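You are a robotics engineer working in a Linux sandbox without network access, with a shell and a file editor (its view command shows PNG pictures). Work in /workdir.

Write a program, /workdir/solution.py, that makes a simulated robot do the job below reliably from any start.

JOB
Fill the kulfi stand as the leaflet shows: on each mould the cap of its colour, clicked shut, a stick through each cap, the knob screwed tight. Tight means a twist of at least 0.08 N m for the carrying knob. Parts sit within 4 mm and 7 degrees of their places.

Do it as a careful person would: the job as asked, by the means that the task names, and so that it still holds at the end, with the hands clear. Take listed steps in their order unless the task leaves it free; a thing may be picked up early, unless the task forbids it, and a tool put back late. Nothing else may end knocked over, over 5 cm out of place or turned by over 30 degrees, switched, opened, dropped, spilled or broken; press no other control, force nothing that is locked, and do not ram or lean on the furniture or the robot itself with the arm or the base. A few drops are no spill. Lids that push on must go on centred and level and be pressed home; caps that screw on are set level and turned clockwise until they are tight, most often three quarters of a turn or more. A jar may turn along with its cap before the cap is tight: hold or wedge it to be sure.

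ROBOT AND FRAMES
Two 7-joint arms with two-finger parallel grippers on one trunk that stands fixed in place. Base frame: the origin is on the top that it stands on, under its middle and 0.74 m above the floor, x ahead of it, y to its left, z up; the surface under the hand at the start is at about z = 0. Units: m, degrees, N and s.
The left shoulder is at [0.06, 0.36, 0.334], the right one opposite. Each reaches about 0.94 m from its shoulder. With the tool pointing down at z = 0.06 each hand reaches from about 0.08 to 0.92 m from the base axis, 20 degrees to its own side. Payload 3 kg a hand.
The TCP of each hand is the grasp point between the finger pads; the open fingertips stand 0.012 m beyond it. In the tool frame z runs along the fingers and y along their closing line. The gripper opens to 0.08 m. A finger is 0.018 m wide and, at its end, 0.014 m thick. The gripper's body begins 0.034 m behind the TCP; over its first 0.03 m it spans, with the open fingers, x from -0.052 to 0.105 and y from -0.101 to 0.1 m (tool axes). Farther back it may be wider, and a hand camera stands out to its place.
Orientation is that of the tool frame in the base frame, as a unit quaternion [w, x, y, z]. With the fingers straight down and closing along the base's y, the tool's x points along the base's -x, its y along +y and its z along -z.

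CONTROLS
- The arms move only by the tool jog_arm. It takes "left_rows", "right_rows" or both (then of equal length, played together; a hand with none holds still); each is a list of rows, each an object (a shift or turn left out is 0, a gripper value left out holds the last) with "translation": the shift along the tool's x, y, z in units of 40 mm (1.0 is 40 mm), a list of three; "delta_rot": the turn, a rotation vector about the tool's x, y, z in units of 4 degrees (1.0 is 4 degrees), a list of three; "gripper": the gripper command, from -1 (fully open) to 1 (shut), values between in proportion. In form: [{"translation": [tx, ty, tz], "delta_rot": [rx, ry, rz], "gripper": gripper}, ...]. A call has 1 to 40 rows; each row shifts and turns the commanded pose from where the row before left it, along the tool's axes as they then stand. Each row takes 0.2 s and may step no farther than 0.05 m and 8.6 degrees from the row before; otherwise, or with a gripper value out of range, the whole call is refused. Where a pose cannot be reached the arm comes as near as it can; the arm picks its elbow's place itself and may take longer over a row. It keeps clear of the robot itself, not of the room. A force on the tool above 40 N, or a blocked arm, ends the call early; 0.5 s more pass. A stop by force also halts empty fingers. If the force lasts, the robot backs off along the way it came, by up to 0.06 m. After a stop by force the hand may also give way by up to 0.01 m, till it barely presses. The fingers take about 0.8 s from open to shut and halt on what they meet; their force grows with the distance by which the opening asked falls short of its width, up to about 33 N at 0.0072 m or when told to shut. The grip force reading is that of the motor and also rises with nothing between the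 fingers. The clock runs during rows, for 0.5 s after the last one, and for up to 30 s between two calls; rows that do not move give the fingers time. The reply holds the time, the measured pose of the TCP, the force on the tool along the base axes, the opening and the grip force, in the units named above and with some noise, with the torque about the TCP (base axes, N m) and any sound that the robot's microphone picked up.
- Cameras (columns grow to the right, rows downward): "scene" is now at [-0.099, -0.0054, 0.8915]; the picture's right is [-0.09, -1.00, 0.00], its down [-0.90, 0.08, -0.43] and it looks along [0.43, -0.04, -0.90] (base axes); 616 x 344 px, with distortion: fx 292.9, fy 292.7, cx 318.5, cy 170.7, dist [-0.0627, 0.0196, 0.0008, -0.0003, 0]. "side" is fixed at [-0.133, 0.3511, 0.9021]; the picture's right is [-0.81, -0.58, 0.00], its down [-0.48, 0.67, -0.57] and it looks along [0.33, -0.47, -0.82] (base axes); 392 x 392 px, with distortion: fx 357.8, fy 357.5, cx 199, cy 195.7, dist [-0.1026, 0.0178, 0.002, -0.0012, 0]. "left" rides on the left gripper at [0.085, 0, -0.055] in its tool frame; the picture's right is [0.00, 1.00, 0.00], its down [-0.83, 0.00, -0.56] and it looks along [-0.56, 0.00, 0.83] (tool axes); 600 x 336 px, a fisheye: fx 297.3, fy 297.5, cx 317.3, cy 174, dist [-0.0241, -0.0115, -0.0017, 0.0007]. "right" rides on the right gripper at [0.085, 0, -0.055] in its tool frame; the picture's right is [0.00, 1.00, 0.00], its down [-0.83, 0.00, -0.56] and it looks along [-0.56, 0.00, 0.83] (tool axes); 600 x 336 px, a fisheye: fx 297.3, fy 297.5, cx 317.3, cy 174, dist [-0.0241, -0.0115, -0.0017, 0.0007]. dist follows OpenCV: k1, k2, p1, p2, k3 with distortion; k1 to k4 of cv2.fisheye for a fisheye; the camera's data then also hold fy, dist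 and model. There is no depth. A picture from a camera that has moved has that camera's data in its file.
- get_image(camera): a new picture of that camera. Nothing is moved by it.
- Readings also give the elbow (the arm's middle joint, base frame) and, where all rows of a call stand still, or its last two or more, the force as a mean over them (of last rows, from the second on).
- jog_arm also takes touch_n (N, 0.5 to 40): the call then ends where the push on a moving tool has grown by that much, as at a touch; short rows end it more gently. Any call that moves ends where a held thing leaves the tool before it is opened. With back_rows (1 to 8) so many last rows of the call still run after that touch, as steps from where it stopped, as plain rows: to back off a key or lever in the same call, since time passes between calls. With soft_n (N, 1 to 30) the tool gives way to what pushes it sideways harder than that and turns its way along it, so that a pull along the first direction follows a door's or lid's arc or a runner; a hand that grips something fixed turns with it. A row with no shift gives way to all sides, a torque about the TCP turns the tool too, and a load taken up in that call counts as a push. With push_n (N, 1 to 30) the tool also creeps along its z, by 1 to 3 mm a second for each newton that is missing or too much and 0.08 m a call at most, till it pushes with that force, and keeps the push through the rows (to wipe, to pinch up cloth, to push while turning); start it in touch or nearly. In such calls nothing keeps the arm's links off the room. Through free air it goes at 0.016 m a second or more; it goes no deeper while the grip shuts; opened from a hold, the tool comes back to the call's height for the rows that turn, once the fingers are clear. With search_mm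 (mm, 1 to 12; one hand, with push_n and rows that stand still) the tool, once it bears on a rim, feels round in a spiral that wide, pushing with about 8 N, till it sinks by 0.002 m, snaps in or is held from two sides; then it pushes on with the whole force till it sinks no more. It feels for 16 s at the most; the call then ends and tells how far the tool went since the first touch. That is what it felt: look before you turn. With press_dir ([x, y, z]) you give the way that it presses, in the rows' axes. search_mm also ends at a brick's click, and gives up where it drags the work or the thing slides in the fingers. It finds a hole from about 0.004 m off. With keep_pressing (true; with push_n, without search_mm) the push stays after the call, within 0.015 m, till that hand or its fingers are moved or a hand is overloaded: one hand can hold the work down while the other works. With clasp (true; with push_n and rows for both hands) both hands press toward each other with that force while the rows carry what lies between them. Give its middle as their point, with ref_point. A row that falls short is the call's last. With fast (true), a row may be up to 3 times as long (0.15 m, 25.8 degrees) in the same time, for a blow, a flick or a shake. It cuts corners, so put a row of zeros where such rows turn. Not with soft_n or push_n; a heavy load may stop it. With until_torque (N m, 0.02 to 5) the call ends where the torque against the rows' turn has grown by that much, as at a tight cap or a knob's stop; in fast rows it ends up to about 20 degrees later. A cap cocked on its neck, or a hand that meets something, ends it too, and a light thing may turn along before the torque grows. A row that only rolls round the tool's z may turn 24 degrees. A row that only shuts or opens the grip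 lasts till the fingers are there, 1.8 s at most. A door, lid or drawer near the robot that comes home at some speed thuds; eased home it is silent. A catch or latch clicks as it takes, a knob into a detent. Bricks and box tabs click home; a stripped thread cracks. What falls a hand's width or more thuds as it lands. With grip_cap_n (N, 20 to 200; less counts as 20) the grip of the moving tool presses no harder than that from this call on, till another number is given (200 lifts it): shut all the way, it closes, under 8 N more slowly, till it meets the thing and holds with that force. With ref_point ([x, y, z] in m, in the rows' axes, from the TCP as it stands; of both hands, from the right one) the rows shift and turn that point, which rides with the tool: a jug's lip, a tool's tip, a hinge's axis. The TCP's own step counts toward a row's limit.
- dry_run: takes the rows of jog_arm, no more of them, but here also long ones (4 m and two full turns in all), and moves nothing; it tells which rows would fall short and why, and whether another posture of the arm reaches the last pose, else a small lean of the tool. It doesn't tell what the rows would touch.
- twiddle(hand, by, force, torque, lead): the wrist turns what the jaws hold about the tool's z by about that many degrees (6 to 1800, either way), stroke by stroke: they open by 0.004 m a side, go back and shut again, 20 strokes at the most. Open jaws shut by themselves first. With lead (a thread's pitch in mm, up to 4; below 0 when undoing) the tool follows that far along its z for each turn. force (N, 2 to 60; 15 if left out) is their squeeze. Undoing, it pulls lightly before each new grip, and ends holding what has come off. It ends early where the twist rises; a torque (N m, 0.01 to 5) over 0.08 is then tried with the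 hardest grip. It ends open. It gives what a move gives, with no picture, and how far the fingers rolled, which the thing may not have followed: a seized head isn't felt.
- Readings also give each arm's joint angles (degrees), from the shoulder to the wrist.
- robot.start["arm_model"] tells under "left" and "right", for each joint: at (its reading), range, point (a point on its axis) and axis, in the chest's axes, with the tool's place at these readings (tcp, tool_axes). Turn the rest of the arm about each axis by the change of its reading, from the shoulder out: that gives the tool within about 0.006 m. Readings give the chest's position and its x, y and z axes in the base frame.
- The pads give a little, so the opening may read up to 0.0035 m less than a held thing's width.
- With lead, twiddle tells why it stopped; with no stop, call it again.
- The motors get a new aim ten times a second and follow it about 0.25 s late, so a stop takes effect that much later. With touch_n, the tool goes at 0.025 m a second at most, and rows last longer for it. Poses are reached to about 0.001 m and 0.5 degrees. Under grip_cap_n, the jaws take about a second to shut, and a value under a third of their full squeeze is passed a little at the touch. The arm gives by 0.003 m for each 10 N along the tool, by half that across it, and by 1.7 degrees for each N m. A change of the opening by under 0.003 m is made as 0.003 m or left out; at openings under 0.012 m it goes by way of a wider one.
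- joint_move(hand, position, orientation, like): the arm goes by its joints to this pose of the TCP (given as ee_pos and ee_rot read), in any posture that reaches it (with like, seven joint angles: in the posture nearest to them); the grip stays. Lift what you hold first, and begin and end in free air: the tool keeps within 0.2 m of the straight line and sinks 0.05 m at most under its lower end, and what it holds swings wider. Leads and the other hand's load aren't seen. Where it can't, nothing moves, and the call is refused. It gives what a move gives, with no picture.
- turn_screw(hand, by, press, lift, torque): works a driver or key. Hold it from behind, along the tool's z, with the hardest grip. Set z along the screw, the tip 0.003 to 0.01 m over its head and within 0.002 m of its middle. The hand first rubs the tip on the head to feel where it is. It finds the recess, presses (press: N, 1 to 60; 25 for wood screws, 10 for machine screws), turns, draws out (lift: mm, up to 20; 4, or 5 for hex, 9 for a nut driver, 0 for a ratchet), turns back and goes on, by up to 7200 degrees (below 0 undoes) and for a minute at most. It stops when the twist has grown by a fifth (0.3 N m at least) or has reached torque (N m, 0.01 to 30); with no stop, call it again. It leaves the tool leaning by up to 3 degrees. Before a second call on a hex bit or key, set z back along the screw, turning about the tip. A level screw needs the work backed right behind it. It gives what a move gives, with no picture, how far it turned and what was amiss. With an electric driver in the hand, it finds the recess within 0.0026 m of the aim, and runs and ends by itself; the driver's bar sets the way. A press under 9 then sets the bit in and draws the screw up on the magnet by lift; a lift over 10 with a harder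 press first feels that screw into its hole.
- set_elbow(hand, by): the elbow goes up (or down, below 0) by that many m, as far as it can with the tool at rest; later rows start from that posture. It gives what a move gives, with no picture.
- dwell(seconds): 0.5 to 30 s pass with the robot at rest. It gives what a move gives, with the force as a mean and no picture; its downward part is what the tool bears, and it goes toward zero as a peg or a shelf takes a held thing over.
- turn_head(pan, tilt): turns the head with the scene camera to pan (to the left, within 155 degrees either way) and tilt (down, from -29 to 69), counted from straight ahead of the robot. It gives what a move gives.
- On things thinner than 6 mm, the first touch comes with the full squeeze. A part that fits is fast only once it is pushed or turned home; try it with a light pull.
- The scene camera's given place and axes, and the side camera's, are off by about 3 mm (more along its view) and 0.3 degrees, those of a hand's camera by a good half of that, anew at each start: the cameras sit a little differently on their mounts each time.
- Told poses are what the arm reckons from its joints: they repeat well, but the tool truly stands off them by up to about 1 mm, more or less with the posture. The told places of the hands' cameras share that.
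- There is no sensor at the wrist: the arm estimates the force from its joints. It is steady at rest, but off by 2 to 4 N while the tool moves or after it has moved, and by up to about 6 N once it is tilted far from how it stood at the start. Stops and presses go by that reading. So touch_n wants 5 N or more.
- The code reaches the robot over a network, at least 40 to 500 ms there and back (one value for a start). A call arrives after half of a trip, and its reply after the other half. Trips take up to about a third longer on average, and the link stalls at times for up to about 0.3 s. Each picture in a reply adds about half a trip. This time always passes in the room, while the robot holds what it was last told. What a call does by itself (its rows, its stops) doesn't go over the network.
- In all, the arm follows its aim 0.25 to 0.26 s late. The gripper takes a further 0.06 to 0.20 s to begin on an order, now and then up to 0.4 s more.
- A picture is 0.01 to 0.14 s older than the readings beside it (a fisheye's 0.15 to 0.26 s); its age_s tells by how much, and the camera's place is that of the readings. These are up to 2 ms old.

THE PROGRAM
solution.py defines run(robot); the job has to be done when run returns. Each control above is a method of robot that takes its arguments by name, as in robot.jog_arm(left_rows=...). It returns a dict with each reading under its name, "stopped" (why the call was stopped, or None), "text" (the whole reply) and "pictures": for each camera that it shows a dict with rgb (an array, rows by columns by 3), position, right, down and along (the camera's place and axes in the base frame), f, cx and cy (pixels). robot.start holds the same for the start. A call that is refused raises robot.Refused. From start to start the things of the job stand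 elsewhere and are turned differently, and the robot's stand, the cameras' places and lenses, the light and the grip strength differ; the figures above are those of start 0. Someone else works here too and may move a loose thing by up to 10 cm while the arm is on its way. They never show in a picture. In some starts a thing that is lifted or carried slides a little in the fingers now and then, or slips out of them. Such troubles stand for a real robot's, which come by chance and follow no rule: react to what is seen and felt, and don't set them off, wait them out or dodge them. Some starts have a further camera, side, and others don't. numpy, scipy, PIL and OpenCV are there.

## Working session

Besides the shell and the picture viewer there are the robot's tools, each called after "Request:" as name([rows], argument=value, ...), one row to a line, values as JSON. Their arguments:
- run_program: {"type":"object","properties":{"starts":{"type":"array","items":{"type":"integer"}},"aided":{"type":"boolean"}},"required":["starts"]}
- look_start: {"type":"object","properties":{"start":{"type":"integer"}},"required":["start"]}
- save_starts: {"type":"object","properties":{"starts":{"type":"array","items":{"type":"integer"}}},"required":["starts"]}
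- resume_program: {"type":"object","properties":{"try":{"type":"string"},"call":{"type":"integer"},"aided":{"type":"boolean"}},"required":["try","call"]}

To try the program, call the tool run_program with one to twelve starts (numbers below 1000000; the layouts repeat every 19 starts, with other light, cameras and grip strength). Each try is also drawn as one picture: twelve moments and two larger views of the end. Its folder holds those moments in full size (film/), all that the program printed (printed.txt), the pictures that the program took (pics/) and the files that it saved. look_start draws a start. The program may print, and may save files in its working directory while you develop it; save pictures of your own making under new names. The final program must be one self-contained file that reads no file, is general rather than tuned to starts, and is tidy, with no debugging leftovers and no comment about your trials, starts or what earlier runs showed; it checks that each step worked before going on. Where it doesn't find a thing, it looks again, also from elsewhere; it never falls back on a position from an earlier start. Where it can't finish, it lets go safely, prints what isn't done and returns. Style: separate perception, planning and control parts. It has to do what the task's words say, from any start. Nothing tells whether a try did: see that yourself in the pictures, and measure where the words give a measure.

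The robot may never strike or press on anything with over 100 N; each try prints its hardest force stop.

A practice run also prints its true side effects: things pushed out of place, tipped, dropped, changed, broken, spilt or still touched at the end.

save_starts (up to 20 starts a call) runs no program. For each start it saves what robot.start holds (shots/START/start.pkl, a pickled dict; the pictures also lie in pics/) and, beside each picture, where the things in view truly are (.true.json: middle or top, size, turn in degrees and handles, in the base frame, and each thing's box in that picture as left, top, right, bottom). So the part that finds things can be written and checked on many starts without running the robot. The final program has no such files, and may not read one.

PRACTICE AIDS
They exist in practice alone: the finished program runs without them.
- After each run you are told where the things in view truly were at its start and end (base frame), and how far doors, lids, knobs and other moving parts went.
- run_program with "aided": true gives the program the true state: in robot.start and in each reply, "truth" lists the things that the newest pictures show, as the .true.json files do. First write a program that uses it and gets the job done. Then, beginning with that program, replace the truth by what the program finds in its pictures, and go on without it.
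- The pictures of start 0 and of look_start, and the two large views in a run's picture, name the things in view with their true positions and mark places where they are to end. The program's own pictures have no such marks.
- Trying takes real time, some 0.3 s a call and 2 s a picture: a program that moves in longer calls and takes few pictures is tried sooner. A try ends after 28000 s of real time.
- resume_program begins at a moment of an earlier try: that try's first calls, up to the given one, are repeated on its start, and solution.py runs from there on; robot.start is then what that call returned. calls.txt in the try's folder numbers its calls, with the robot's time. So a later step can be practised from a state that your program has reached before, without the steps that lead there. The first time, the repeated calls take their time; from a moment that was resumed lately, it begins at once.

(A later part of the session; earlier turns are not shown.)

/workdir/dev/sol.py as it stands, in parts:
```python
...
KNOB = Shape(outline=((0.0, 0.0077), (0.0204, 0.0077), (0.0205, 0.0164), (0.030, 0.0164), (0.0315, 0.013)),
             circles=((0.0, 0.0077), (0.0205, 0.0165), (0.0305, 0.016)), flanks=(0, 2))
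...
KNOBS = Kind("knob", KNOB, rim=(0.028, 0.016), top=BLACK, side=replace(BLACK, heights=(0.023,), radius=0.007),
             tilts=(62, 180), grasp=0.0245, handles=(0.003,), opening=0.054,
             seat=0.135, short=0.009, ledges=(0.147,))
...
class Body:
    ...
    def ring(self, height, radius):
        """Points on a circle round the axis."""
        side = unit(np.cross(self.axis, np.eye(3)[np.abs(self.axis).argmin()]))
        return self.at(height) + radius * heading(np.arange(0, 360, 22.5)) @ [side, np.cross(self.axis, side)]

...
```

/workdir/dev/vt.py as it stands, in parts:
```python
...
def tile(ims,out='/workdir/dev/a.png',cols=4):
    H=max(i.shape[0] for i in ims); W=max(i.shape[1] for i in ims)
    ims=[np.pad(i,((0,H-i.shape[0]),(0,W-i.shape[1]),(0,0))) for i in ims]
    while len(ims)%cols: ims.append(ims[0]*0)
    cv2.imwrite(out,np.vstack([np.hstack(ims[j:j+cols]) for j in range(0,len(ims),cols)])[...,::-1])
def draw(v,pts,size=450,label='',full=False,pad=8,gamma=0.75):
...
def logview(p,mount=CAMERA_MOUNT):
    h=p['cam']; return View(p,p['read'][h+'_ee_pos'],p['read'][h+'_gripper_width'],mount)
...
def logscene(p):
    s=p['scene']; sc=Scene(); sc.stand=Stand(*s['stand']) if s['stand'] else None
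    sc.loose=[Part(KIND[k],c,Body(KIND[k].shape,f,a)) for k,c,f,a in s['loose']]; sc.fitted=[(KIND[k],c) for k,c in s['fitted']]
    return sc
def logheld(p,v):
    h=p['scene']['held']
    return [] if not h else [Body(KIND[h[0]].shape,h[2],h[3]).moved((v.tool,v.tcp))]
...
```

Request:
run_program(starts=[100,101,102,103,104,105,106,107], aided=true)

```text
start 100: the program ran to its end; ended at 1318 s after 708 calls; force stops 0; side effects: none; picture: runs/036_start100/film.png
truly, at the start (base frame, m): kulfi stand middle [0.423, 0.021, 0.074], turned 101.0 degrees; mango mould middle [0.299, 0.209, 0.048], turned -87.0 degrees; bamboo stick middle [0.437, -0.196, 0.074], turned -90.0 degrees; pista mould middle [0.432, 0.375, 0.048], turned -87.0 degrees; bamboo stick middle [0.436, -0.246, 0.074], turned -90.0 degrees; rose mould middle [0.371, 0.282, 0.048], turned -87.0 degrees; bamboo stick middle [0.436, -0.296, 0.074], turned -90.0 degrees; malai mould middle [0.476, 0.178, 0.048], turned -129.0 degrees; bamboo stick middle [0.436, -0.346, 0.074], turned -90.0 degrees; jamun mould middle [0.258, 0.427, 0.048], turned -124.0 degrees; bamboo stick middle [0.436, -0.396, 0.074], turned -90.0 degrees; yellow mould cap middle [0.336, -0.276, 0.016], turned -90.0 degrees; green mould cap middle [0.246, -0.281, 0.016], turned -90.0 degrees; pink mould cap middle [0.342, -0.191, 0.016], turned -90.0 degrees; white mould cap middle [0.252, -0.196, 0.016], turned -90.0 degrees; purple mould cap middle [0.251, -0.366, 0.016], turned -90.0 degrees
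truly, at the end (base frame, m): kulfi stand middle [0.423, 0.021, 0.074], turned 101.0 degrees; mango mould middle [0.365, 0.047, 0.056], turned -99.0 degrees; bamboo stick middle [0.364, 0.047, 0.086], turned -69.0 degrees; pista mould middle [0.379, -0.026, 0.056], turned -87.0 degrees; bamboo stick middle [0.454, -0.036, 0.086], turned -91.0 degrees; rose mould middle [0.454, -0.036, 0.056], turned -59.0 degrees; bamboo stick middle [0.432, 0.084, 0.086], turned -67.0 degrees; malai mould middle [0.486, 0.033, 0.056], turned 143.0 degrees; bamboo stick middle [0.487, 0.032, 0.086], turned -33.0 degrees; jamun mould middle [0.431, 0.084, 0.056], turned 4.0 degrees; bamboo stick middle [0.379, -0.026, 0.086], turned -89.0 degrees; yellow mould cap middle [0.365, 0.047, 0.102], turned -145.0 degrees; green mould cap middle [0.379, -0.026, 0.102], turned 117.0 degrees; pink mould cap middle [0.454, -0.036, 0.102], turned -92.0 degrees; white mould cap middle [0.486, 0.033, 0.102], turned -125.0 degrees; purple mould cap middle [0.431, 0.084, 0.102], turned 23.0 degrees
white mould: the right hand was stopped: stopped in row 5 (right hand): the held thing left the tool; the commanded pose is now the measured one; looking again
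black knob: there is no way to carry the knob; looking again

start 101: the program ran to its end; ended at 1448 s after 695 calls; force stops 0; side effects: none; picture: runs/036_start101/film.png
truly, at the start (base frame, m): kulfi stand middle [0.387, 0.016, 0.074], turned 117.0 degrees; mango mould middle [0.303, 0.215, 0.048], turned -90.0 degrees; bamboo stick middle [0.417, -0.196, 0.074], turned -79.0 degrees; pista mould middle [0.443, 0.375, 0.048], turned -90.0 degrees; bamboo stick middle [0.426, -0.245, 0.074], turned -79.0 degrees; rose mould middle [0.378, 0.285, 0.048], turned -90.0 degrees; bamboo stick middle [0.435, -0.294, 0.074], turned -79.0 degrees; malai mould middle [0.403, 0.185, 0.048], turned 91.0 degrees; bamboo stick middle [0.444, -0.343, 0.074], turned -79.0 degrees; jamun mould middle [0.243, 0.376, 0.048], turned -34.0 degrees; bamboo stick middle [0.453, -0.393, 0.074], turned -79.0 degrees; yellow mould cap middle [0.333, -0.293, 0.016], turned -79.0 degrees; green mould cap middle [0.245, -0.315, 0.016], turned -79.0 degrees; pink mould cap middle [0.322, -0.209, 0.016], turned -79.0 degrees; white mould cap middle [0.235, -0.23, 0.016], turned -79.0 degrees; purple mould cap middle [0.266, -0.397, 0.016], turned -79.0 degrees
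truly, at the end (base frame, m): kulfi stand middle [0.387, 0.016, 0.074], turned 117.0 degrees; mango mould middle [0.323, 0.026, 0.056], turned -99.0 degrees; bamboo stick middle [0.323, 0.025, 0.086], turned -54.0 degrees; pista mould middle [0.358, -0.042, 0.056], turned -85.0 degrees; bamboo stick middle [0.377, 0.079, 0.086], turned -81.0 degrees; rose mould middle [0.433, -0.029, 0.056], turned -88.0 degrees; bamboo stick middle [0.445, 0.046, 0.086], turned -12.0 degrees; malai mould middle [0.445, 0.045, 0.056], turned 83.0 degrees; bamboo stick middle [0.358, -0.042, 0.086], turned -72.0 degrees; jamun mould middle [0.377, 0.079, 0.056], turned 66.0 degrees; bamboo stick middle [0.433, -0.03, 0.086], turned -90.0 degrees; yellow mould cap middle [0.323, 0.026, 0.102], turned -58.0 degrees; green mould cap middle [0.358, -0.042, 0.102], turned -158.0 degrees; pink mould cap middle [0.433, -0.029, 0.102], turned -74.0 degrees; white mould cap middle [0.445, 0.045, 0.102], turned -111.0 degrees; purple mould cap middle [0.377, 0.079, 0.102], turned -10.0 degrees
black knob: there is no way to take the black knob; looking again
black knob: there is no way to take the black knob; looking again
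black knob: there is no way to take the black knob; looking again
black knob: there is no way to take the black knob; looking again

start 102: the program ran to its end; ended at 1404 s after 789 calls; force stops 0; side effects: none; picture: runs/036_start102/film.png
truly, at the start (base frame, m): kulfi stand middle [0.341, 0.105, 0.074], turned -25.0 degrees; mango mould middle [0.28, 0.324, 0.048], turned -92.0 degrees; bamboo stick middle [0.436, -0.098, 0.074], turned -91.0 degrees; pista mould middle [0.427, 0.478, 0.048], turned -92.0 degrees; bamboo stick middle [0.435, -0.148, 0.074], turned -91.0 degrees; rose mould middle [0.358, 0.391, 0.048], turned -92.0 degrees; bamboo stick middle [0.434, -0.198, 0.074], turned -91.0 degrees; malai mould middle [0.469, 0.291, 0.048], turned -45.0 degrees; bamboo stick middle [0.432, -0.248, 0.074], turned -91.0 degrees; jamun mould middle [0.324, 0.457, 0.048], turned 138.0 degrees; bamboo stick middle [0.431, -0.298, 0.074], turned -91.0 degrees; yellow mould cap middle [0.334, -0.176, 0.016], turned -91.0 degrees; green mould cap middle [0.244, -0.178, 0.016], turned -91.0 degrees; pink mould cap middle [0.341, -0.091, 0.016], turned -91.0 degrees; white mould cap middle [0.251, -0.093, 0.016], turned -91.0 degrees; purple mould cap middle [0.247, -0.263, 0.016], turned -91.0 degrees
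truly, at the end (base frame, m): kulfi stand middle [0.341, 0.105, 0.074], turned -25.0 degrees; mango mould middle [0.277, 0.113, 0.056], turned -135.0 degrees; bamboo stick middle [0.278, 0.113, 0.086], turned -52.0 degrees; pista mould middle [0.314, 0.047, 0.056], turned -100.0 degrees; bamboo stick middle [0.388, 0.061, 0.086], turned -88.0 degrees; rose mould middle [0.388, 0.062, 0.056], turned -119.0 degrees; bamboo stick middle [0.398, 0.136, 0.086], turned -108.0 degrees; malai mould middle [0.397, 0.136, 0.056], turned -50.0 degrees; bamboo stick middle [0.328, 0.168, 0.086], turned -109.0 degrees; jamun mould middle [0.329, 0.168, 0.056], turned -34.0 degrees; bamboo stick middle [0.314, 0.046, 0.086], turned 8.0 degrees; yellow mould cap middle [0.277, 0.113, 0.102], turned -53.0 degrees; green mould cap middle [0.314, 0.047, 0.102], turned 130.0 degrees; pink mould cap middle [0.388, 0.062, 0.102], turned -68.0 degrees; white mould cap middle [0.397, 0.136, 0.102], turned -121.0 degrees; purple mould cap middle [0.329, 0.168, 0.102], turned -5.0 degrees
black knob: there is no way to take the black knob; looking again
black knob: there is no way to take the black knob; looking again
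black knob: there is no way to take the black knob; looking again
black knob: there is no way to take the black knob; looking again
black knob: there is no way to take the black knob; looking again
black knob: there is no way to take the black knob; looking again
black knob: the knob did not come tight; looking again
black knob: the knob is not to be seen; looking again
Not done: black knob (the knob is not to be seen)

start 103: the program ran to its end; ended at 2050 s after 1002 calls; force stops 0; side effects: none; picture: runs/036_start103/film.png
truly, at the start (base frame, m): kulfi stand middle [0.405, -0.061, 0.074], turned -94.0 degrees; mango mould middle [0.303, 0.165, 0.048], turned -90.0 degrees; bamboo stick middle [0.443, -0.25, 0.074], turned -86.0 degrees; pista mould middle [0.443, 0.325, 0.048], turned -90.0 degrees; bamboo stick middle [0.446, -0.3, 0.074], turned -86.0 degrees; rose mould middle [0.378, 0.235, 0.048], turned -90.0 degrees; bamboo stick middle [0.45, -0.349, 0.074], turned -86.0 degrees; malai mould middle [0.46, 0.137, 0.048], turned 14.0 degrees; bamboo stick middle [0.453, -0.399, 0.074], turned -86.0 degrees; jamun mould middle [0.179, 0.206, 0.044], turned -78.0 degrees; bamboo stick middle [0.457, -0.449, 0.074], turned -86.0 degrees; yellow mould cap middle [0.349, -0.336, 0.016], turned -86.0 degrees; green mould cap middle [0.259, -0.348, 0.016], turned -86.0 degrees; pink mould cap middle [0.348, -0.251, 0.016], turned -86.0 degrees; white mould cap middle [0.258, -0.263, 0.016], turned -86.0 degrees; purple mould cap middle [0.27, -0.432, 0.016], turned -86.0 degrees
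truly, at the end (base frame, m): kulfi stand middle [0.405, -0.061, 0.074], turned -94.0 degrees; mango mould middle [0.341, -0.057, 0.056], turned -95.0 degrees; bamboo stick middle [0.341, -0.057, 0.086], turned -43.0 degrees; pista mould middle [0.38, -0.121, 0.056], turned -83.0 degrees; bamboo stick middle [0.46, -0.028, 0.086], turned -13.0 degrees; rose mould middle [0.453, -0.102, 0.056], turned -85.0 degrees; bamboo stick middle [0.456, -0.352, 0.074], turned -86.0 degrees; malai mould middle [0.459, -0.028, 0.056], turned 11.0 degrees; bamboo stick middle [0.453, -0.102, 0.086], turned -85.0 degrees; jamun mould middle [0.05, 0.21, 0.017], turned 107.0 degrees; bamboo stick middle [0.38, -0.12, 0.086], turned -76.0 degrees; yellow mould cap middle [0.341, -0.057, 0.102], turned -51.0 degrees; green mould cap middle [0.38, -0.121, 0.102], turned 77.0 degrees; pink mould cap middle [0.453, -0.102, 0.102], turned -66.0 degrees; white mould cap middle [0.459, -0.028, 0.102], turned -4.0 degrees; purple mould cap middle [0.385, 0.166, 0.016], turned 46.0 degrees
purple mould: the mould is not to be seen; looking again
purple mould: the mould is not to be seen; looking again
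purple mould: the mould is not to be seen; looking again
purple mould: the mould is not to be seen; looking again
purple mould: the mould is not to be seen; looking again
purple mould: the mould is not to be seen; looking again
green cap: the green cap is not where it was; looking again
black knob: there is no way to take the black knob; looking again
black knob: there is no way to take the black knob; looking again
black knob: there is no way to take the black knob; looking again
black knob: there is no way to take the black knob; looking again
black knob: there is no way to take the black knob; looking again
black knob: there is no way to take the black knob; looking again
purple mould: the mould is not to be seen; looking again
black knob: the knob did not go into its place; looking again
purple mould: the mould is not to be seen; looking again
Not done: purple mould (the mould is not to be seen)
Not done: purple cap (its mould is not done)
Not done: purple stick (its cap is not done)

start 104: the program ran to its end; ended at 1200 s after 568 calls; force stops 0; side effects: none; picture: runs/036_start104/film.png
truly, at the start (base frame, m): kulfi stand middle [0.421, 0.008, 0.074], turned -83.0 degrees; mango mould middle [0.296, 0.194, 0.048], turned -87.0 degrees; bamboo stick middle [0.414, -0.183, 0.074], turned -83.0 degrees; pista mould middle [0.428, 0.361, 0.048], turned -87.0 degrees; bamboo stick middle [0.419, -0.232, 0.074], turned -83.0 degrees; rose mould middle [0.367, 0.267, 0.048], turned -87.0 degrees; bamboo stick middle [0.425, -0.282, 0.074], turned -83.0 degrees; malai mould middle [0.461, 0.167, 0.048], turned 63.0 degrees; bamboo stick middle [0.431, -0.332, 0.074], turned -83.0 degrees; jamun mould middle [0.241, 0.344, 0.048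], turned 160.0 degrees; bamboo stick middle [0.436, -0.381, 0.074], turned -83.0 degrees; yellow mould cap middle [0.323, -0.273, 0.016], turned -83.0 degrees; green mould cap middle [0.235, -0.289, 0.016], turned -83.0 degrees; pink mould cap middle [0.319, -0.188, 0.016], turned -83.0 degrees; white mould cap middle [0.23, -0.204, 0.016], turned -83.0 degrees; purple mould cap middle [0.249, -0.373, 0.016], turned -83.0 degrees
truly, at the end (base frame, m): kulfi stand middle [0.421, 0.008, 0.074], turned -83.0 degrees; mango mould middle [0.358, -0.001, 0.056], turned -115.0 degrees; bamboo stick middle [0.357, -0.001, 0.086], turned -38.0 degrees; pista mould middle [0.41, -0.055, 0.056], turned -107.0 degrees; bamboo stick middle [0.469, 0.051, 0.086], turned 0.0 degrees; rose mould middle [0.478, -0.023, 0.056], turned -115.0 degrees; bamboo stick middle [0.394, 0.065, 0.086], turned -72.0 degrees; malai mould middle [0.469, 0.051, 0.056], turned 72.0 degrees; bamboo stick middle [0.478, -0.024, 0.086], turned -72.0 degrees; jamun mould middle [0.394, 0.065, 0.056], turned -114.0 degrees; bamboo stick middle [0.409, -0.055, 0.086], turned -84.0 degrees; yellow mould cap middle [0.358, -0.001, 0.102], turned 49.0 degrees; green mould cap middle [0.41, -0.055, 0.102], turned -169.0 degrees; pink mould cap middle [0.478, -0.023, 0.102], turned -57.0 degrees; white mould cap middle [0.469, 0.051, 0.102], turned -99.0 degrees; purple mould cap middle [0.394, 0.065, 0.102], turned 17.0 degrees

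start 105: the program ran to its end; ended at 1626 s after 842 calls; force stops 0; side effects: none; picture: runs/036_start105/film.png
truly, at the start (base frame, m): kulfi stand middle [0.34, 0.108, 0.074], turned -16.0 degrees; mango mould middle [0.253, 0.315, 0.048], turned -90.0 degrees; bamboo stick middle [0.405, -0.086, 0.074], turned -89.0 degrees; pista mould middle [0.393, 0.475, 0.048], turned -90.0 degrees; bamboo stick middle [0.406, -0.136, 0.074], turned -89.0 degrees; rose mould middle [0.328, 0.385, 0.048], turned -90.0 degrees; bamboo stick middle [0.407, -0.186, 0.074], turned -89.0 degrees; malai mould middle [0.451, 0.319, 0.048], turned -77.0 degrees; bamboo stick middle [0.408, -0.236, 0.074], turned -89.0 degrees; jamun mould middle [0.271, 0.413, 0.048], turned 95.0 degrees; bamboo stick middle [0.409, -0.286, 0.074], turned -89.0 degrees; yellow mould cap middle [0.306, -0.168, 0.016], turned -89.0 degrees; green mould cap middle [0.217, -0.175, 0.016], turned -89.0 degrees; pink mould cap middle [0.31, -0.083, 0.016], turned -89.0 degrees; white mould cap middle [0.22, -0.09, 0.016], turned -89.0 degrees; purple mould cap middle [0.223, -0.259, 0.016], turned -89.0 degrees
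truly, at the end (base frame, m): kulfi stand middle [0.34, 0.108, 0.074], turned -16.0 degrees; mango mould middle [0.276, 0.106, 0.056], turned 97.0 degrees; bamboo stick middle [0.276, 0.106, 0.086], turned -42.0 degrees; pista mould middle [0.322, 0.046, 0.056], turned -104.0 degrees; bamboo stick middle [0.394, 0.072, 0.086], turned -77.0 degrees; rose mould middle [0.393, 0.072, 0.056], turned -109.0 degrees; bamboo stick middle [0.318, 0.169, 0.086], turned -85.0 degrees; malai mould middle [0.391, 0.147, 0.056], turned -89.0 degrees; bamboo stick middle [0.391, 0.147, 0.086], turned -97.0 degrees; jamun mould middle [0.318, 0.168, 0.056], turned -110.0 degrees; bamboo stick middle [0.322, 0.046, 0.086], turned -90.0 degrees; yellow mould cap middle [0.276, 0.106, 0.102], turned -43.0 degrees; green mould cap middle [0.322, 0.046, 0.102], turned 141.0 degrees; pink mould cap middle [0.393, 0.072, 0.102], turned -63.0 degrees; white mould cap middle [0.391, 0.147, 0.102], turned -111.0 degrees; purple mould cap middle [0.318, 0.168, 0.102], turned -23.0 degrees
yellow mould: the right hand was stopped: stopped in row 4 (right hand): the held thing left the tool; the commanded pose is now the measured one; looking again
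black knob: the black knob is not where it was; looking again
black knob: there is no way to take the black knob; looking again
black knob: there is no way to take the black knob; looking again
black knob: there is no way to take the black knob; looking again
black knob: there is no way to take the black knob; looking again
black knob: there is no way to take the black knob; looking again
black knob: the knob did not go into its place; looking again

start 106: the program ran to its end; ended at 1412 s after 730 calls; force stops 0; side effects: none; picture: runs/036_start106/film.png
truly, at the start (base frame, m): kulfi stand middle [0.392, 0.026, 0.074], turned 103.0 degrees; mango mould middle [0.303, 0.215, 0.048], turned -90.0 degrees; bamboo stick middle [0.427, -0.18, 0.074], turned -87.0 degrees; pista mould middle [0.443, 0.375, 0.048], turned -90.0 degrees; bamboo stick middle [0.429, -0.23, 0.074], turned -87.0 degrees; rose mould middle [0.378, 0.285, 0.048], turned -90.0 degrees; bamboo stick middle [0.432, -0.28, 0.074], turned -87.0 degrees; malai mould middle [0.447, 0.222, 0.048], turned 71.0 degrees; bamboo stick middle [0.435, -0.33, 0.074], turned -87.0 degrees; jamun mould middle [0.246, 0.353, 0.048], turned -174.0 degrees; bamboo stick middle [0.438, -0.38, 0.074], turned -87.0 degrees; yellow mould cap middle [0.331, -0.266, 0.016], turned -87.0 degrees; green mould cap middle [0.242, -0.276, 0.016], turned -87.0 degrees; pink mould cap middle [0.332, -0.18, 0.016], turned -87.0 degrees; white mould cap middle [0.242, -0.19, 0.016], turned -87.0 degrees; purple mould cap middle [0.251, -0.36, 0.016], turned -87.0 degrees
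truly, at the end (base frame, m): kulfi stand middle [0.392, 0.026, 0.074], turned 103.0 degrees; mango mould middle [0.334, 0.051, 0.056], turned -100.0 degrees; bamboo stick middle [0.333, 0.051, 0.086], turned -68.0 degrees; pista mould middle [0.35, -0.023, 0.056], turned -101.0 degrees; bamboo stick middle [0.456, 0.04, 0.086], turned -88.0 degrees; rose mould middle [0.425, -0.029, 0.056], turned -90.0 degrees; bamboo stick middle [0.425, -0.03, 0.086], turned -84.0 degrees; malai mould middle [0.455, 0.04, 0.056], turned 72.0 degrees; bamboo stick middle [0.35, -0.023, 0.086], turned -96.0 degrees; jamun mould middle [0.399, 0.09, 0.056], turned -91.0 degrees; bamboo stick middle [0.399, 0.09, 0.086], turned -46.0 degrees; yellow mould cap middle [0.334, 0.051, 0.102], turned -139.0 degrees; green mould cap middle [0.35, -0.023, 0.102], turned 162.0 degrees; pink mould cap middle [0.425, -0.029, 0.102], turned -54.0 degrees; white mould cap middle [0.455, 0.04, 0.102], turned -135.0 degrees; purple mould cap middle [0.399, 0.09, 0.102], turned 13.0 degrees
green mould: the left hand was stopped: stopped in row 4 (left hand): the held thing left the tool; the commanded pose is now the measured one; looking again
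pink cap: there is no way to take the pink cap; looking again
pink cap: there is no way to take the pink cap; looking again
black knob: there is no way to carry the knob; looking again

start 107: the program ran to its end; ended at 1390 s after 704 calls; force stops 0; side effects: none; picture: runs/036_start107/film.png
truly, at the start (base frame, m): kulfi stand middle [0.34, 0.064, 0.074], turned -70.0 degrees; mango mould middle [0.303, 0.265, 0.048], turned -90.0 degrees; bamboo stick middle [0.423, -0.142, 0.074], turned -91.0 degrees; pista mould middle [0.443, 0.425, 0.048], turned -90.0 degrees; bamboo stick middle [0.422, -0.192, 0.074], turned -91.0 degrees; rose mould middle [0.378, 0.335, 0.048], turned -90.0 degrees; bamboo stick middle [0.422, -0.242, 0.074], turned -91.0 degrees; malai mould middle [0.463, 0.255, 0.048], turned -90.0 degrees; bamboo stick middle [0.421, -0.292, 0.074], turned -91.0 degrees; jamun mould middle [0.321, 0.473, 0.048], turned -13.0 degrees; bamboo stick middle [0.421, -0.342, 0.074], turned -91.0 degrees; yellow mould cap middle [0.322, -0.221, 0.016], turned -91.0 degrees; green mould cap middle [0.232, -0.225, 0.016], turned -91.0 degrees; pink mould cap middle [0.328, -0.136, 0.016], turned -91.0 degrees; white mould cap middle [0.238, -0.14, 0.016], turned -91.0 degrees; purple mould cap middle [0.236, -0.31, 0.016], turned -91.0 degrees
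truly, at the end (base frame, m): kulfi stand middle [0.341, 0.064, 0.074], turned -70.0 degrees; mango mould middle [0.28, 0.042, 0.056], turned -115.0 degrees; bamboo stick middle [0.279, 0.042, 0.086], turned -86.0 degrees; pista mould middle [0.343, 0.0, 0.056], turned 180.0 degrees; bamboo stick middle [0.377, 0.117, 0.086], turned 10.0 degrees; rose mould middle [0.402, 0.046, 0.056], turned -91.0 degrees; bamboo stick middle [0.302, 0.115, 0.086], turned -85.0 degrees; malai mould middle [0.377, 0.117, 0.056], turned -90.0 degrees; bamboo stick middle [0.403, 0.046, 0.086], turned -62.0 degrees; jamun mould middle [0.302, 0.115, 0.056], turned -152.0 degrees; bamboo stick middle [0.343, -0.001, 0.086], turned -89.0 degrees; yellow mould cap middle [0.28, 0.042, 0.102], turned 59.0 degrees; green mould cap middle [0.343, 0.0, 0.102], turned 139.0 degrees; pink mould cap middle [0.402, 0.046, 0.102], turned 116.0 degrees; white mould cap middle [0.377, 0.117, 0.102], turned -65.0 degrees; purple mould cap middle [0.302, 0.115, 0.102], turned 68.0 degrees
white cap: the white cap is not where it was; looking again
yellow stick: the right hand was stopped: stopped in row 4 (right hand): the held thing left the tool; the commanded pose is now the measured one; looking again
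```

```bash
cd /workdir && cat dev/harness.py | head -70 && cat dev/seg.sh && for s in 100 101 102 103 105 106; do echo "=== $s"; grep -n "^== \|DROP\|TROUBLE" runs/036_start$s/trace.txt | grep -i -A1 "black" | head -24 | cut -c1-170; done
```

```text
# ---- development harness ----
import pickle, sys, traceback
np.set_printoptions(precision=4, suppress=True, linewidth=220)
LOG=[]; TAG=['']; TRACE=open('trace.txt','w',buffering=1); NCALL=[0]; TRUTH={}; JOB=[None]
def T_(s): TRACE.write(s+'\n')
_look=Hand.look; _call=Hand.call
def look(self):
    v=_look(self); p=dict(self.readings['pictures'][self.side]); p['cam']=self.side; p['mount']=self.mount
    f=sys._getframe(1); p['tag']=TAG[0]+' '+f.f_code.co_name+'<'+f.f_back.f_code.co_name
    p['read']={k:x for k,x in self.readings.items() if k not in('pictures','arm_model','text')}; LOG.append(p); v.index=len(LOG)-1
    j=JOB[0]
    if j: 
        import copy
        sc=j.scene; B=lambda b:(b.foot.copy(),b.axis.copy())
        p['scene']=dict(stand=None if sc.stand is None else (sc.stand.centre.copy(),sc.stand.angle),loose=[(q.kind.name,q.colour,*B(q.body)) for q in sc.loose],fitted=[(k.name,c) for k,c in sc.fitted],held=None if not self.held else (self.held.kind.name,self.held.colour,*B(self.held.body)))
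    T_(f'   picture {len(LOG)-1} {p["tag"]}')
    for t in self.readings.get('truth',[]):
        if 'stick' in t['name']:
            if t['tilt']>4: T_(f"      truth: stick {t['centre']} tilt {t['tilt']}")
            continue
        o=TRUTH.get(t['name']); TRUTH[t['name']]=t
        if o and (np.abs(np.array(o['centre'])-t['centre']).max()>0.0015 or abs(o['tilt']-t['tilt'])>1): T_(f"      truth: {t['name']} {o['centre']} -> {t['centre']} tilt {t['tilt']} yaw {t['yaw']}")
    return v
def call(self,control,**a):
    try: r=_call(self,control,**a)
    except Trouble as t:
        T_(f'REFUSED {control} {t}'); raise
    NCALL[0]+=1
    if control not in('dwell','get_image') or r.get('heard'):
        extra=[l[:230] for l in r['text'].split('\n') if not l.startswith(('left_','right_','time_s','chest','head','left joints','right joints'))]
        opt={k:(len(x) if k.endswith('rows') else x) for k,x in a.items() if k not in('hand','position','orientation','like','press_dir')}
        dq=np.abs(self.posture-a['like']).max().round(1) if 'like' in a else ''
        T_(f"{NCALL[0]} t{r.get('time_s')} {self.side[0]} {control[:3]} {' '.join(f'{k[-6:]}={x}' for k,x in opt.items())} {self.pose[:3].round(4)} {self.pose[3:].round(1)} F{self.reading('ft_force')} w{self.opening} q{self.posture.round().astype(int).tolist()} {dq} {extra or ''}".replace(', ',','))
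    return r
Hand.look=look; Hand.call=call
_fit=fit_bodies
def fit_bodies(view,bodies,spread,reach,others=(),pivot=None,frame=np.eye(3)):
    m,s=_fit(view,bodies,spread,reach,others,pivot,frame); b=bodies[0].moved(m); f=sys._getframe(1)
    if f.f_back.f_code.co_name!='settle': T_(f"      fit {f.f_back.f_code.co_name if f.f_code.co_name=='refit' else f.f_code.co_name} n{len(bodies)} r{reach} support {s:.2f} foot {b.foot.round(4)} moved {((b.foot-bodies[0].foot)@frame*1000).round(1)} turn {(Rotation.from_matrix(m[0]).as_rotvec(degrees=True)@frame).round(1)}")
    return m,s
_step=Job.take_step
def take_step(self,kind,colour):
    TAG[0]=colour+'-'+kind.name; T_('== '+TAG[0]); return _step(self,kind,colour)
Job.take_step=take_step
_init=Job.__init__
def init(self,robot): _init(self,robot); JOB[0]=self
Job.__init__=init
_ts=Scene.take_survey
def ts(self,views):
    _ts(self,views); T_(f'   survey: {self.stand} '+' '.join(f'{p.colour}-{p.kind.name}{p.body.foot[:2].round(3)}'+(f'T{p.body.tilt:.0f}B{p.body.bearing:.0f}' if p.fallen else '') for p in self.loose))
Scene.take_survey=ts
_ti=Trouble.__init__
def ti(self,*a): T_('!! '+str(a[0])); Exception.__init__(self,*a)
Trouble.__init__=ti
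_play=Hand.play
def play(self,poses,**o):
    known=self.commanded is not None; st=_play(self,poses,**o)
    if not st: ERR.append((known,*(self.pose-poses[-1])))
    return st
ERR=[]; Hand.play=play
import time as _t; T0=_t.time()
def savelog(): pickle.dump(LOG,open('log.pkl','wb')); np.save('err.npy',np.array(ERR)); T_(f'real {_t.time()-T0:.0f} cpu {_t.process_time():.0f}')
_run=run
def run(robot):
    try:
        _run(robot)
        tr=robot.get_image(camera='scene').get('truth')
        if tr: pickle.dump(tr,open('end_truth.pkl','wb'))
#!/bin/bash
# usage: seg.sh run firstcall lastcall [width]
awk -v a=$2 -v b=$3 '$1 ~ /^[0-9]+$/ {n=$1} n>=a && n<=b' /workdir/runs/$1/trace.txt | grep -v "picture.*survey\|fit track_held" | sed 's/stopped in row [0-9]* ([a-z]* hand): the force on the tool changed.*/TOUCH/; s/jog t_rows=/j/; s/  */ /g; s/stops so far[^]]*//' | cut -c1-${4:-200}
=== 100
26:== drop-black-knob
46:DROP drop-black-knob from [  0.332  -0.377   0.068 -37.386   6.344]
67:== yellow-mould
--
659:== black-knob
706:== black-knob
767:== yellow-stick
=== 101
25:== drop-black-knob
45:DROP drop-black-knob from [  0.35   -0.392   0.061 -29.325  -0.753]
66:== yellow-mould
--
557:== black-knob
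588:== black-knob
616:== black-knob
644:== black-knob
672:== black-knob
733:== yellow-stick
=== 102
26:== drop-black-knob
45:DROP drop-black-knob from [  0.332  -0.281   0.051 -25.775  25.66 ]
63:== yellow-mould
--
561:== black-knob
590:== black-knob
618:== black-knob
646:== black-knob
674:== black-knob
702:== black-knob
730:== yellow-stick
--
904:== black-knob
1008:== black-knob
=== 103
25:== drop-black-knob
40:DROP drop-black-knob from [  0.355  -0.442   0.06  -36.656  29.575]
43:== drop-purple-mould
--
664:== black-knob
723:== black-knob
751:== black-knob
779:== black-knob
807:== black-knob
835:== black-knob
863:== yellow-stick
--
1051:== black-knob
1181:== purple-mould
1206:== black-knob
=== 105
24:== drop-black-knob
42:DROP drop-black-knob from [  0.313  -0.201   0.209 -30.128  -0.221]
60:== yellow-mould
--
566:== black-knob
591:== black-knob
619:== black-knob
648:== black-knob
676:== black-knob
704:== black-knob
733:== yellow-stick
--
907:== black-knob
1044:== black-knob
=== 106
47:== drop-black-knob
64:DROP drop-black-knob from [  0.336  -0.365   0.063 -30.476  10.154]
86:== yellow-mould
--
641:== black-knob
691:== black-knob
752:== yellow-stick
```

```bash
cd /workdir && for s in 100 101 102 103 105 106; do echo "=== $s"; grep "survey:" runs/036_start$s/trace.txt | grep -o "black-knob\[[^]]*\][TB0-9-]*" | tr '\n' ' '; echo; done; f(){ sed -n "$2,$3p" runs/036_start$1/trace.txt | grep -v "picture.*survey\| joi " | sed 's/stopped in row [0-9]* ([a-z]* hand): the force on the tool changed.*/TOUCH/; s/jog t_rows=/j/; s/  */ /g; s/stops so far[^]]*//' | cut -c1-190; }; f 102 904 990
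```

```text
=== 100
black-knob[ 0.336 -0.384] black-knob[ 0.331 -0.373]T61B119 black-knob[ 0.331 -0.374]T61B118 black-knob[ 0.332 -0.372]T61B119 
=== 101
black-knob[ 0.352 -0.396] black-knob[ 0.346 -0.395]T64B-147 black-knob[ 0.345 -0.395]T64B-147 black-knob[ 0.345 -0.396]T64B-147 black-knob[ 0.345 -0.396]T64B-147 black-knob[ 0.345 -0.396]T64B-148 
=== 102
black-knob[ 0.332 -0.284] black-knob[ 0.326 -0.275]T63B-21 black-knob[ 0.326 -0.275]T63B-21 black-knob[ 0.326 -0.275]T63B-21 black-knob[ 0.326 -0.274]T64B-22 black-knob[ 0.326 -0.275]T64B-21 black-knob[ 0.326 -0.275]T64B-21 black-knob[ 0.326 -0.274]T64B-22 black-knob[ 0.508 -0.022]T55B-131 
=== 103
black-knob[ 0.354 -0.444] black-knob[ 0.354 -0.434]T62B-41 black-knob[ 0.354 -0.434]T64B-40 black-knob[ 0.354 -0.435]T62B-40 black-knob[ 0.354 -0.434]T62B-41 black-knob[ 0.354 -0.434]T63B-40 black-knob[ 0.354 -0.435]T63B-40 black-knob[ 0.354 -0.435]T62B-40 black-knob[ 0.354 -0.434]T63B-40 black-knob[ 0.354 -0.435]T63B-41 black-knob[ 0.354 -0.435]T62B-41 black-knob[ 0.354 -0.434]T63B-40 black-knob[ 0.354 -0.435]T63B-40 black-knob[ 0.354 -0.435]T62B-41 black-knob[ 0.354 -0.434]T64B-40 black-knob[ 0.354 -0.434]T63B-41 
=== 105
black-knob[ 0.306 -0.274] black-knob[ 0.314 -0.206] black-knob[ 0.312 -0.206] black-knob[ 0.314 -0.204]T63B-69 black-knob[ 0.314 -0.204]T63B-68 black-knob[ 0.314 -0.204]T63B-69 black-knob[ 0.314 -0.204]T62B-69 black-knob[ 0.314 -0.204]T63B-68 black-knob[ 0.314 -0.204]T64B-69 black-knob[ 0.286 -0.09 ] 
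=== 106
black-knob[ 0.336 -0.372] black-knob[ 0.33 -0.36]T60B120 black-knob[ 0.33  -0.361]T60B118 black-knob[ 0.33 -0.36]T60B119 black-knob[ 0.33 -0.36]T60B120 black-knob[ 0.329 -0.361]T60B117 
== black-knob
691 t1257.9 l j3 [0.3367 0.1624 0.3105] [-78.6 -0.1] F[-1.2 1. 0.7] w0.0279 q[39,-37,-4,156,-2,60,-41] 
693 t1260.5 l j3 [0.3421 0.1046 0.2459] [-75. 14.2] F[-0.5 1.2 1.4] w0.0279 q[45,-15,0,147,-8,61,-25] 
694 t1261.7 l j1 [0.3421 0.1046 0.2459] [-75. 14.2] F[-0.5 1.1 1.5] w0.0539 q[45,-15,0,147,-8,61,-25] 
 picture 136 black-knob check_home<finds_at_home
 fit track_stand n27 r10 support 0.41 foot [0.3411 0.1049 0. ] moved [-0.6 0.3 0. ] turn [ 0. 0. -0.1]
 fit locate n1 r6 support 0.13 foot [0.3403 0.105 0.135 ] moved [-0.8 0.2 0. ] turn [0. 0. 0.]
 fit locate n1 r6 support 0.13 foot [0.3403 0.1057 0.137 ] moved [-0.9 0.8 0. ] turn [0. 0. 0.]
 fit locate n1 r6 support 0.11 foot [0.3423 0.1053 0.139 ] moved [1.2 0.5 0. ] turn [0. 0. 0.]
 fit locate n1 r6 support 0.10 foot [0.3421 0.1052 0.141 ] moved [1. 0.4 0. ] turn [0. 0. 0.]
 fit locate n1 r6 support 0.10 foot [0.3421 0.1057 0.143 ] moved [0.9 0.9 0. ] turn [0. 0. 0.]
697 t1265.4 l j3 [0.3426 0.1048 0.3098] [-75. 14.1] F[-0.5 0.8 0. ] w0.0539 q[45,-20,0,142,-7,71,-27] 
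699 t1269.7 l j4 [ 0.3467 -0.2829 0.22 ] [-16.8 26. ] F[-0.8 1.5 0.9] w0.0539 q[60,49,1,60,17,91,41] 
700 t1270.5 l j1 [ 0.3467 -0.2828 0.2201] [-16.7 26. ] F[-0.8 1.6 0.8] w0.0539 q[60,49,1,60,18,90,41] 
701 t1271.3 l j1 [ 0.3467 -0.2827 0.2202] [-16.7 26. ] F[-0.8 1.5 0.8] w0.0539 q[60,49,1,60,18,90,41] 
 picture 137 black-knob sight<grasp
 fit track_part n1 r20 support 0.71 foot [ 0.328 -0.2744 0.0096] moved [ 2. 0.6 -0.6] turn [-0.2 -2.6 0.5]
704 t1279.3 l j6 ouch_n=7.0 [ 0.3478 -0.2824 0.0639] [-16.4 26.1] F[0.4 0.8 1.6] w0.0539 q[60,60,2,62,17,77,38] 
 picture 138 black-knob sight<grasp
 fit track_part n1 r10 support 0.49 foot [ 0.3283 -0.2737 0.0093] moved [-0.1 0.8 -0.3] turn [ 0. -0.1 -0. ]
707 t1282.7 l j2 ouch_n=7.0 [ 0.3487 -0.2813 0.0236] [-16.4 26.1] F[-0.2 0.6 2.1] w0.0539 q[60,65,2,60,17,75,37] 
708 t1284.6 l j1 [ 0.3487 -0.2813 0.0234] [-16.4 26.1] F[0.1 0.7 2. ] w0.0323 q[60,65,2,60,17,75,37] 
709 t1286.6 l j7 [ 0.3487 -0.2808 0.2092] [-16.4 26.1] F[0. 0.4 0.5] w0.0323 q[60,49,1,61,18,89,41] 
710 t1292.2 l j25 [0.3441 0.1051 0.2092] [-179.6 -35.6] F[-1.3 1.6 0.7] w0.0323 q[36,0,-2,137,19,75,-157] 
 picture 139 black-knob look_at_held<look_at_held
 fit track_held n1 r8 support 0.27 foot [0.3437 0.1041 0.1847] moved [ 0.9 0.6 -1.8] turn [-0.1 0.3 -0. ]
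 fit track_held n1 r30 support 0.27 foot [0.3445 0.1041 0.1845] moved [ 1.8 0.6 -2.1] turn [-0.1 2.9 -0. ]
 fit track_held n1 r20 support 0.33 foot [0.3489 0.1042 0.1705] moved [ 8.2 0.5 -0.6] turn [ 0.1 7.2 -0. ]
 fit track_held n1 r20 support 0.24 foot [0.3437 0.1045 0.165 ] moved [2.6 0.2 0.3] turn [-0.1 2.9 -0. ]
 held SLID knob by [11. 0.5 8.7] turn 7.2 foot in tool [26.7 0.5 29.1]
 fit track_stand n27 r10 support 0.36 foot [0.3418 0.105 0. ] moved [0.7 0.2 0. ] turn [ 0. 0. -0.1]
713 t1295.1 l j2 [0.3419 0.1056 0.2011] [179.9 -42.7] F[0. 0.8 0. ] w0.0323 q[35,5,-3,134,21,80,-160] 
 picture 140 black-knob look_at_held<look_at_held
 fit track_held n1 r8 support 0.16 foot [0.3408 0.1045 0.1608] moved [-0.3 0.4 1.3] turn [ 0.1 -1.4 0. ]
 fit track_held n1 r30 support 0.23 foot [0.3425 0.1044 0.1561] moved [4.1 0.5 3.6] turn [-0.1 0.8 -0. ]
 fit track_held n1 r20 support 0.35 foot [0.3458 0.1043 0.1513] moved [ 3.7 0.6 -1.7] turn [-0. 6.2 -0. ]
 fit track_held n1 r20 support 0.38 foot [0.3452 0.1043 0.1437] moved [ 3. 0.6 -1.5] turn [ 0.1 4.9 -0. ]
 held SLID knob by [13.1 0.6 12.4] turn 4.8 foot in tool [41.3 1. 40. ]
 fit track_stand n27 r10 support 0.36 foot [0.3416 0.105 0. ] moved [-0.3 -0. 0. ] turn [0. 0. 0.1]
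 fit locate n1 r6 support 0.65 foot [0.3424 0.105 0. ] moved [ 0.8 -0. 0. ] turn [0. 0. 0.]
716 t1297.8 l j1 [0.3446 0.1059 0.2188] [179.8 -47.5] F[0.7 1.5 0.3] w0.0323 q[34,6,-3,130,22,88,-160] 
 picture 141 black-knob look_at_held<look_at_held
 fit track_held n1 r8 support 0.21 foot [0.3441 0.1048 0.1613] moved [ 0.7 -0. -1. ] turn [ 0. 1.3 -0. ]
 fit track_held n1 r30 support 0.39 foot [0.3459 0.1047 0.1599] moved [ 2.9 0. -1.4] turn [ 0.1 6.9 -0. ]
 fit track_held n1 r20 support 0.39 foot [0.3464 0.1047 0.1524] moved [ 2.2 0.1 -2.8] turn [-0. 5.4 -0. ]
 fit track_held n1 r20 support 0.19 foot [0.3381 0.1051 0.1477] moved [-5.9 -0.3 1.1] turn [ 0. -2.2 0. ]
 held SLID knob by [1.1 0.1 0.9] turn 6.9 foot in tool [44.2 1. 38.7]
 fit track_stand n27 r10 support 0.34 foot [0.3423 0.1048 0. ] moved [ 0.7 -0.2 0. ] turn [0. 0. 0.2]
 fit locate n1 r6 support 0.57 foot [0.3427 0.105 0. ] moved [0.4 0.2 0. ] turn [0. 0. 0.]
719 t1300.4 l j1 [0.3485 0.1057 0.2195] [179.8 -54.4] F[ 0.5 1.9 -1.4] w0.0323 q[36,11,-7,125,24,95,-161] 
 picture 142 black-knob look_at_held<look_at_held
 fit track_held n1 r8 support 0.22 foot [0.3418 0.105 0.16 ] moved [ 0.1 -0. 1.6] turn [ 0. -0.7 0. ]
 fit track_held n1 r30 support 0.25 foot [0.3434 0.1049 0.1559] moved [4.4 0.1 2.7] turn [ 0. 2.3 -0. ]
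 fit track_held n1 r20 support 0.41 foot [0.3461 0.1048 0.1506] moved [ 2.9 0.2 -1.6] turn [-0.1 6. -0. ]
 fit track_held n1 r20 support 0.34 foot [0.3514 0.1045 0.1411] moved [ 7.2 0.5 -5.1] turn [-0.1 6.3 -0. ]
 held SLID knob by [8.8 0.1 5.8] turn 6.0 foot in tool [54.4 1.2 42.3]
 fit track_stand n27 r10 support 0.34 foot [0.3427 0.1052 0. ] moved [0.4 0.4 0. ] turn [0. 0. 0.1]
 fit locate n1 r6 support 0.48 foot [0.3428 0.1053 0. ] moved [0.1 0.1 0. ] turn [0. 0. 0.]
722 t1303.1 l j1 [0.3531 0.1066 0.2294] [179.8 -60.7] F[ 0.3 2.8 -1.5] w0.0323 q[35,15,-8,121,25,102,-162] 
 picture 143 black-knob look_at_held<look_at_held
 fit track_held n1 r8 support 0.19 foot [0.3414 0.1052 0.1603] moved [0.1 0.1 1.9] turn [-0.1 -0.4 -0. ]
 fit track_held n1 r30 support 0.24 foot [0.3405 0.1051 0.1559] moved [3.5 0.2 4.9] turn [ 0. -0.3 -0. ]
 fit track_held n1 r20 support 0.39 foot [0.3456 0.105 0.151 ] moved [ 2.4 0.3 -1.6] turn [-0. 6.6 0. ]
 fit track_held n1 r20 support 0.36 foot [0.3461 0.105 0.1437] moved [ 2.1 0.3 -2.4] turn [-0. 4.8 0. ]
 held SLID knob by [9. 0.2 5.4] turn 6.4 foot in tool [64.6 1.4 45.1]
 fit track_stand n27 r10 support 0.37 foot [0.3439 0.1061 0. ] moved [1.2 0.9 0. ] turn [0. 0. 0.4]
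 fit locate n1 r6 support 0.46 foot [0.3428 0.1051 0. ] moved [-1.1 -1. 0. ] turn [0. 0. 0.]
725 t1305.5 l j1 [0.3596 0.1057 0.2382] [179.7 -67. ] F[ 0.7 0.8 -0.6] w0.0323 q[33,19,-7,116,26,109,-162] 
726 t1306.3 l j1 ouch_n=7.0 [0.3593 0.1065 0.2329] [179.8 -67.2] F[0.9 2.6 0. ] w0.0323 q[33,19,-7,116,26,109,-163] 
727 t1308.5 l j8 ouch_n=7.0 [0.3591 0.1062 0.2172] [179.8 -67.2] F[0.7 2.2 0.3] w0.0323 q[33,21,-7,116,26,107,-163] 
728 t1310.2 l j6 ouch_n=7.0 [0.3594 0.1062 0.2051] [179.8 -67.2] F[ 0.4 1.6 -0.7] w0.0323 q[33,22,-7,116,26,106,-164] 
 picture 144 black-knob look_at_held<look_at_held
 fit track_held n1 r8 support 0.23 foot [0.3417 0.1048 0.1285] moved [-1. -0.1 1.2] turn [ 0.1 -1.1 -0. ]
 fit track_held n1 r30 support 0.30 foot [0.3307 0.1055 0.125 ] moved [-2. -0.8 12.6] turn [ 0.1 -3.3 -0. ]
 fit track_held n1 r20 support 0.21 foot [0.3438 0.1048 0.1175] moved [ 1.7 -0.1 0. ] turn [ 0. -0.5 -0. ]
 fit track_held n1 r20 support 0.28 foot [0.3279 0.1055 0.1154] moved [-9.9 -0.8 12.3] turn [ 0.1 -5. -0. ]
 held SLID knob by [-1.5 -0.7 11.4] turn 2.9 foot in tool [62.6 0.7 57.7]
731 t1312.7 l j1 [0.3594 0.1061 0.2052] [179.8 -67.2] F[ 0.4 1.5 -0.6] w0.0543 q[33,22,-7,116,26,106,-164] ['heard: thud']
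732 t1315.7 l j10 ouch_n=7.0 [0.3301 0.1052 0.15 ] [179.9 0.2] F[-0.7 -0.2 1.1] w0.0543 q[40,-9,4,161,1,28,-137] 
733 t1319.6 l twi by=900 force=20 torque=0.15 lead=1.0 [0.33 0.1053 0.1498] [179.8 0.1] F[-2.8 0.5 1.9] w0.0 q[40,-9,4,161,1,28,-137] ['fingers rolled: 0.0','strokes: 0','stopped: the jaws a
734 t1321.7 l twi by=900 force=20 torque=0.15 lead=1.0 [0.33 0.1053 0.1498] [179.8 0.1] F[-2.6 0.6 1.9] w0.0 q[40,-9,4,161,1,28,-137] ['fingers rolled: 0.0','strokes: 0','stopped: the jaws a
735 t1323.8 l twi by=900 force=20 torque=0.15 lead=1.0 [0.33 0.1053 0.1498] [179.8 0.1] F[-2.5 0.5 1.7] w0.0 q[40,-9,4,161,1,28,-137] ['fingers rolled: 0.0','strokes: 0','stopped: the jaws a
736 t1325.8 l twi by=900 force=20 torque=0.15 lead=1.0 [0.33 0.1053 0.1498] [179.8 0.1] F[-2.7 0.6 1.9] w0.0 q[40,-9,4,161,1,28,-137] ['fingers rolled: 0.0','strokes: 0','stopped: the jaws a
737 t1327.9 l twi by=900 force=20 torque=0.15 lead=1.0 [0.33 0.1053 0.1498] [179.8 0.1] F[-2.7 0.6 1.9] w0.0 q[40,-9,4,161,1,28,-137] ['fingers rolled: 0.0','strokes: 0','stopped: the jaws a
!! the knob did not come tight
```

```bash
cd /workdir && export OMP_NUM_THREADS=1 OPENBLAS_NUM_THREADS=1; cat dev/pic.py; ls dev/*.png | head -30; python3 - <<'E'
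import sys; sys.path.insert(0,'dev')
from vt import *
L=pickle.load(open('runs/036_start102/log.pkl','rb'))
ims=[]
for i in (138,139,140,143):
    p=L[i]; v=logview(p,p['mount']); b=logheld(p,v)
    if not b: b=[q.body for q in logscene(p).loose if q.kind is KNOBS]
    b=b[0]; pts=[np.vstack([b.ring(h,r) for h,r in KNOB.circles])]
    ims.append(draw(v,pts,size=420,label=str(i),pad=45))
tile(ims)
E
```

```text
from vt import *
# usage: pic.py run:index ... ; draws the scene as believed
ims=[]
K={'mould':MOULD,'cap':CAP,'knob':KNOB,'stick':STICK}
for a in sys.argv[1:]:
    run,i=a.split(':'); L=pickle.load(open(f'runs/{run}/log.pkl','rb')); p=L[int(i)]; v=logview(p,p['mount']); sc=p['scene']; pts=[]
    for k,c,f,ax in sc['loose']: pts.append(Body(K[k],f,ax).contour(v.eye,0.006)[0])
    pts=[np.vstack(pts)] if pts else []
    if sc['stand']: pts.append(np.vstack([b.contour(v.eye,0.008)[0] for b in Stand(*sc['stand']).bodies()]))
    ims.append(draw(v,pts,780,a+' '+p['tag'],full=True))
tile(ims,cols=2)
dev/a.png
dev/b.png
dev/cap.png
dev/k0.png
dev/k1.png
dev/knob.png
dev/mont0.png
dev/mont12.png
dev/mont18.png
dev/mont6.png
dev/mont_left0.png
dev/mont_left12.png
dev/mont_right0.png
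dev/mont_right12.png
dev/mould.png
dev/stick.png
```

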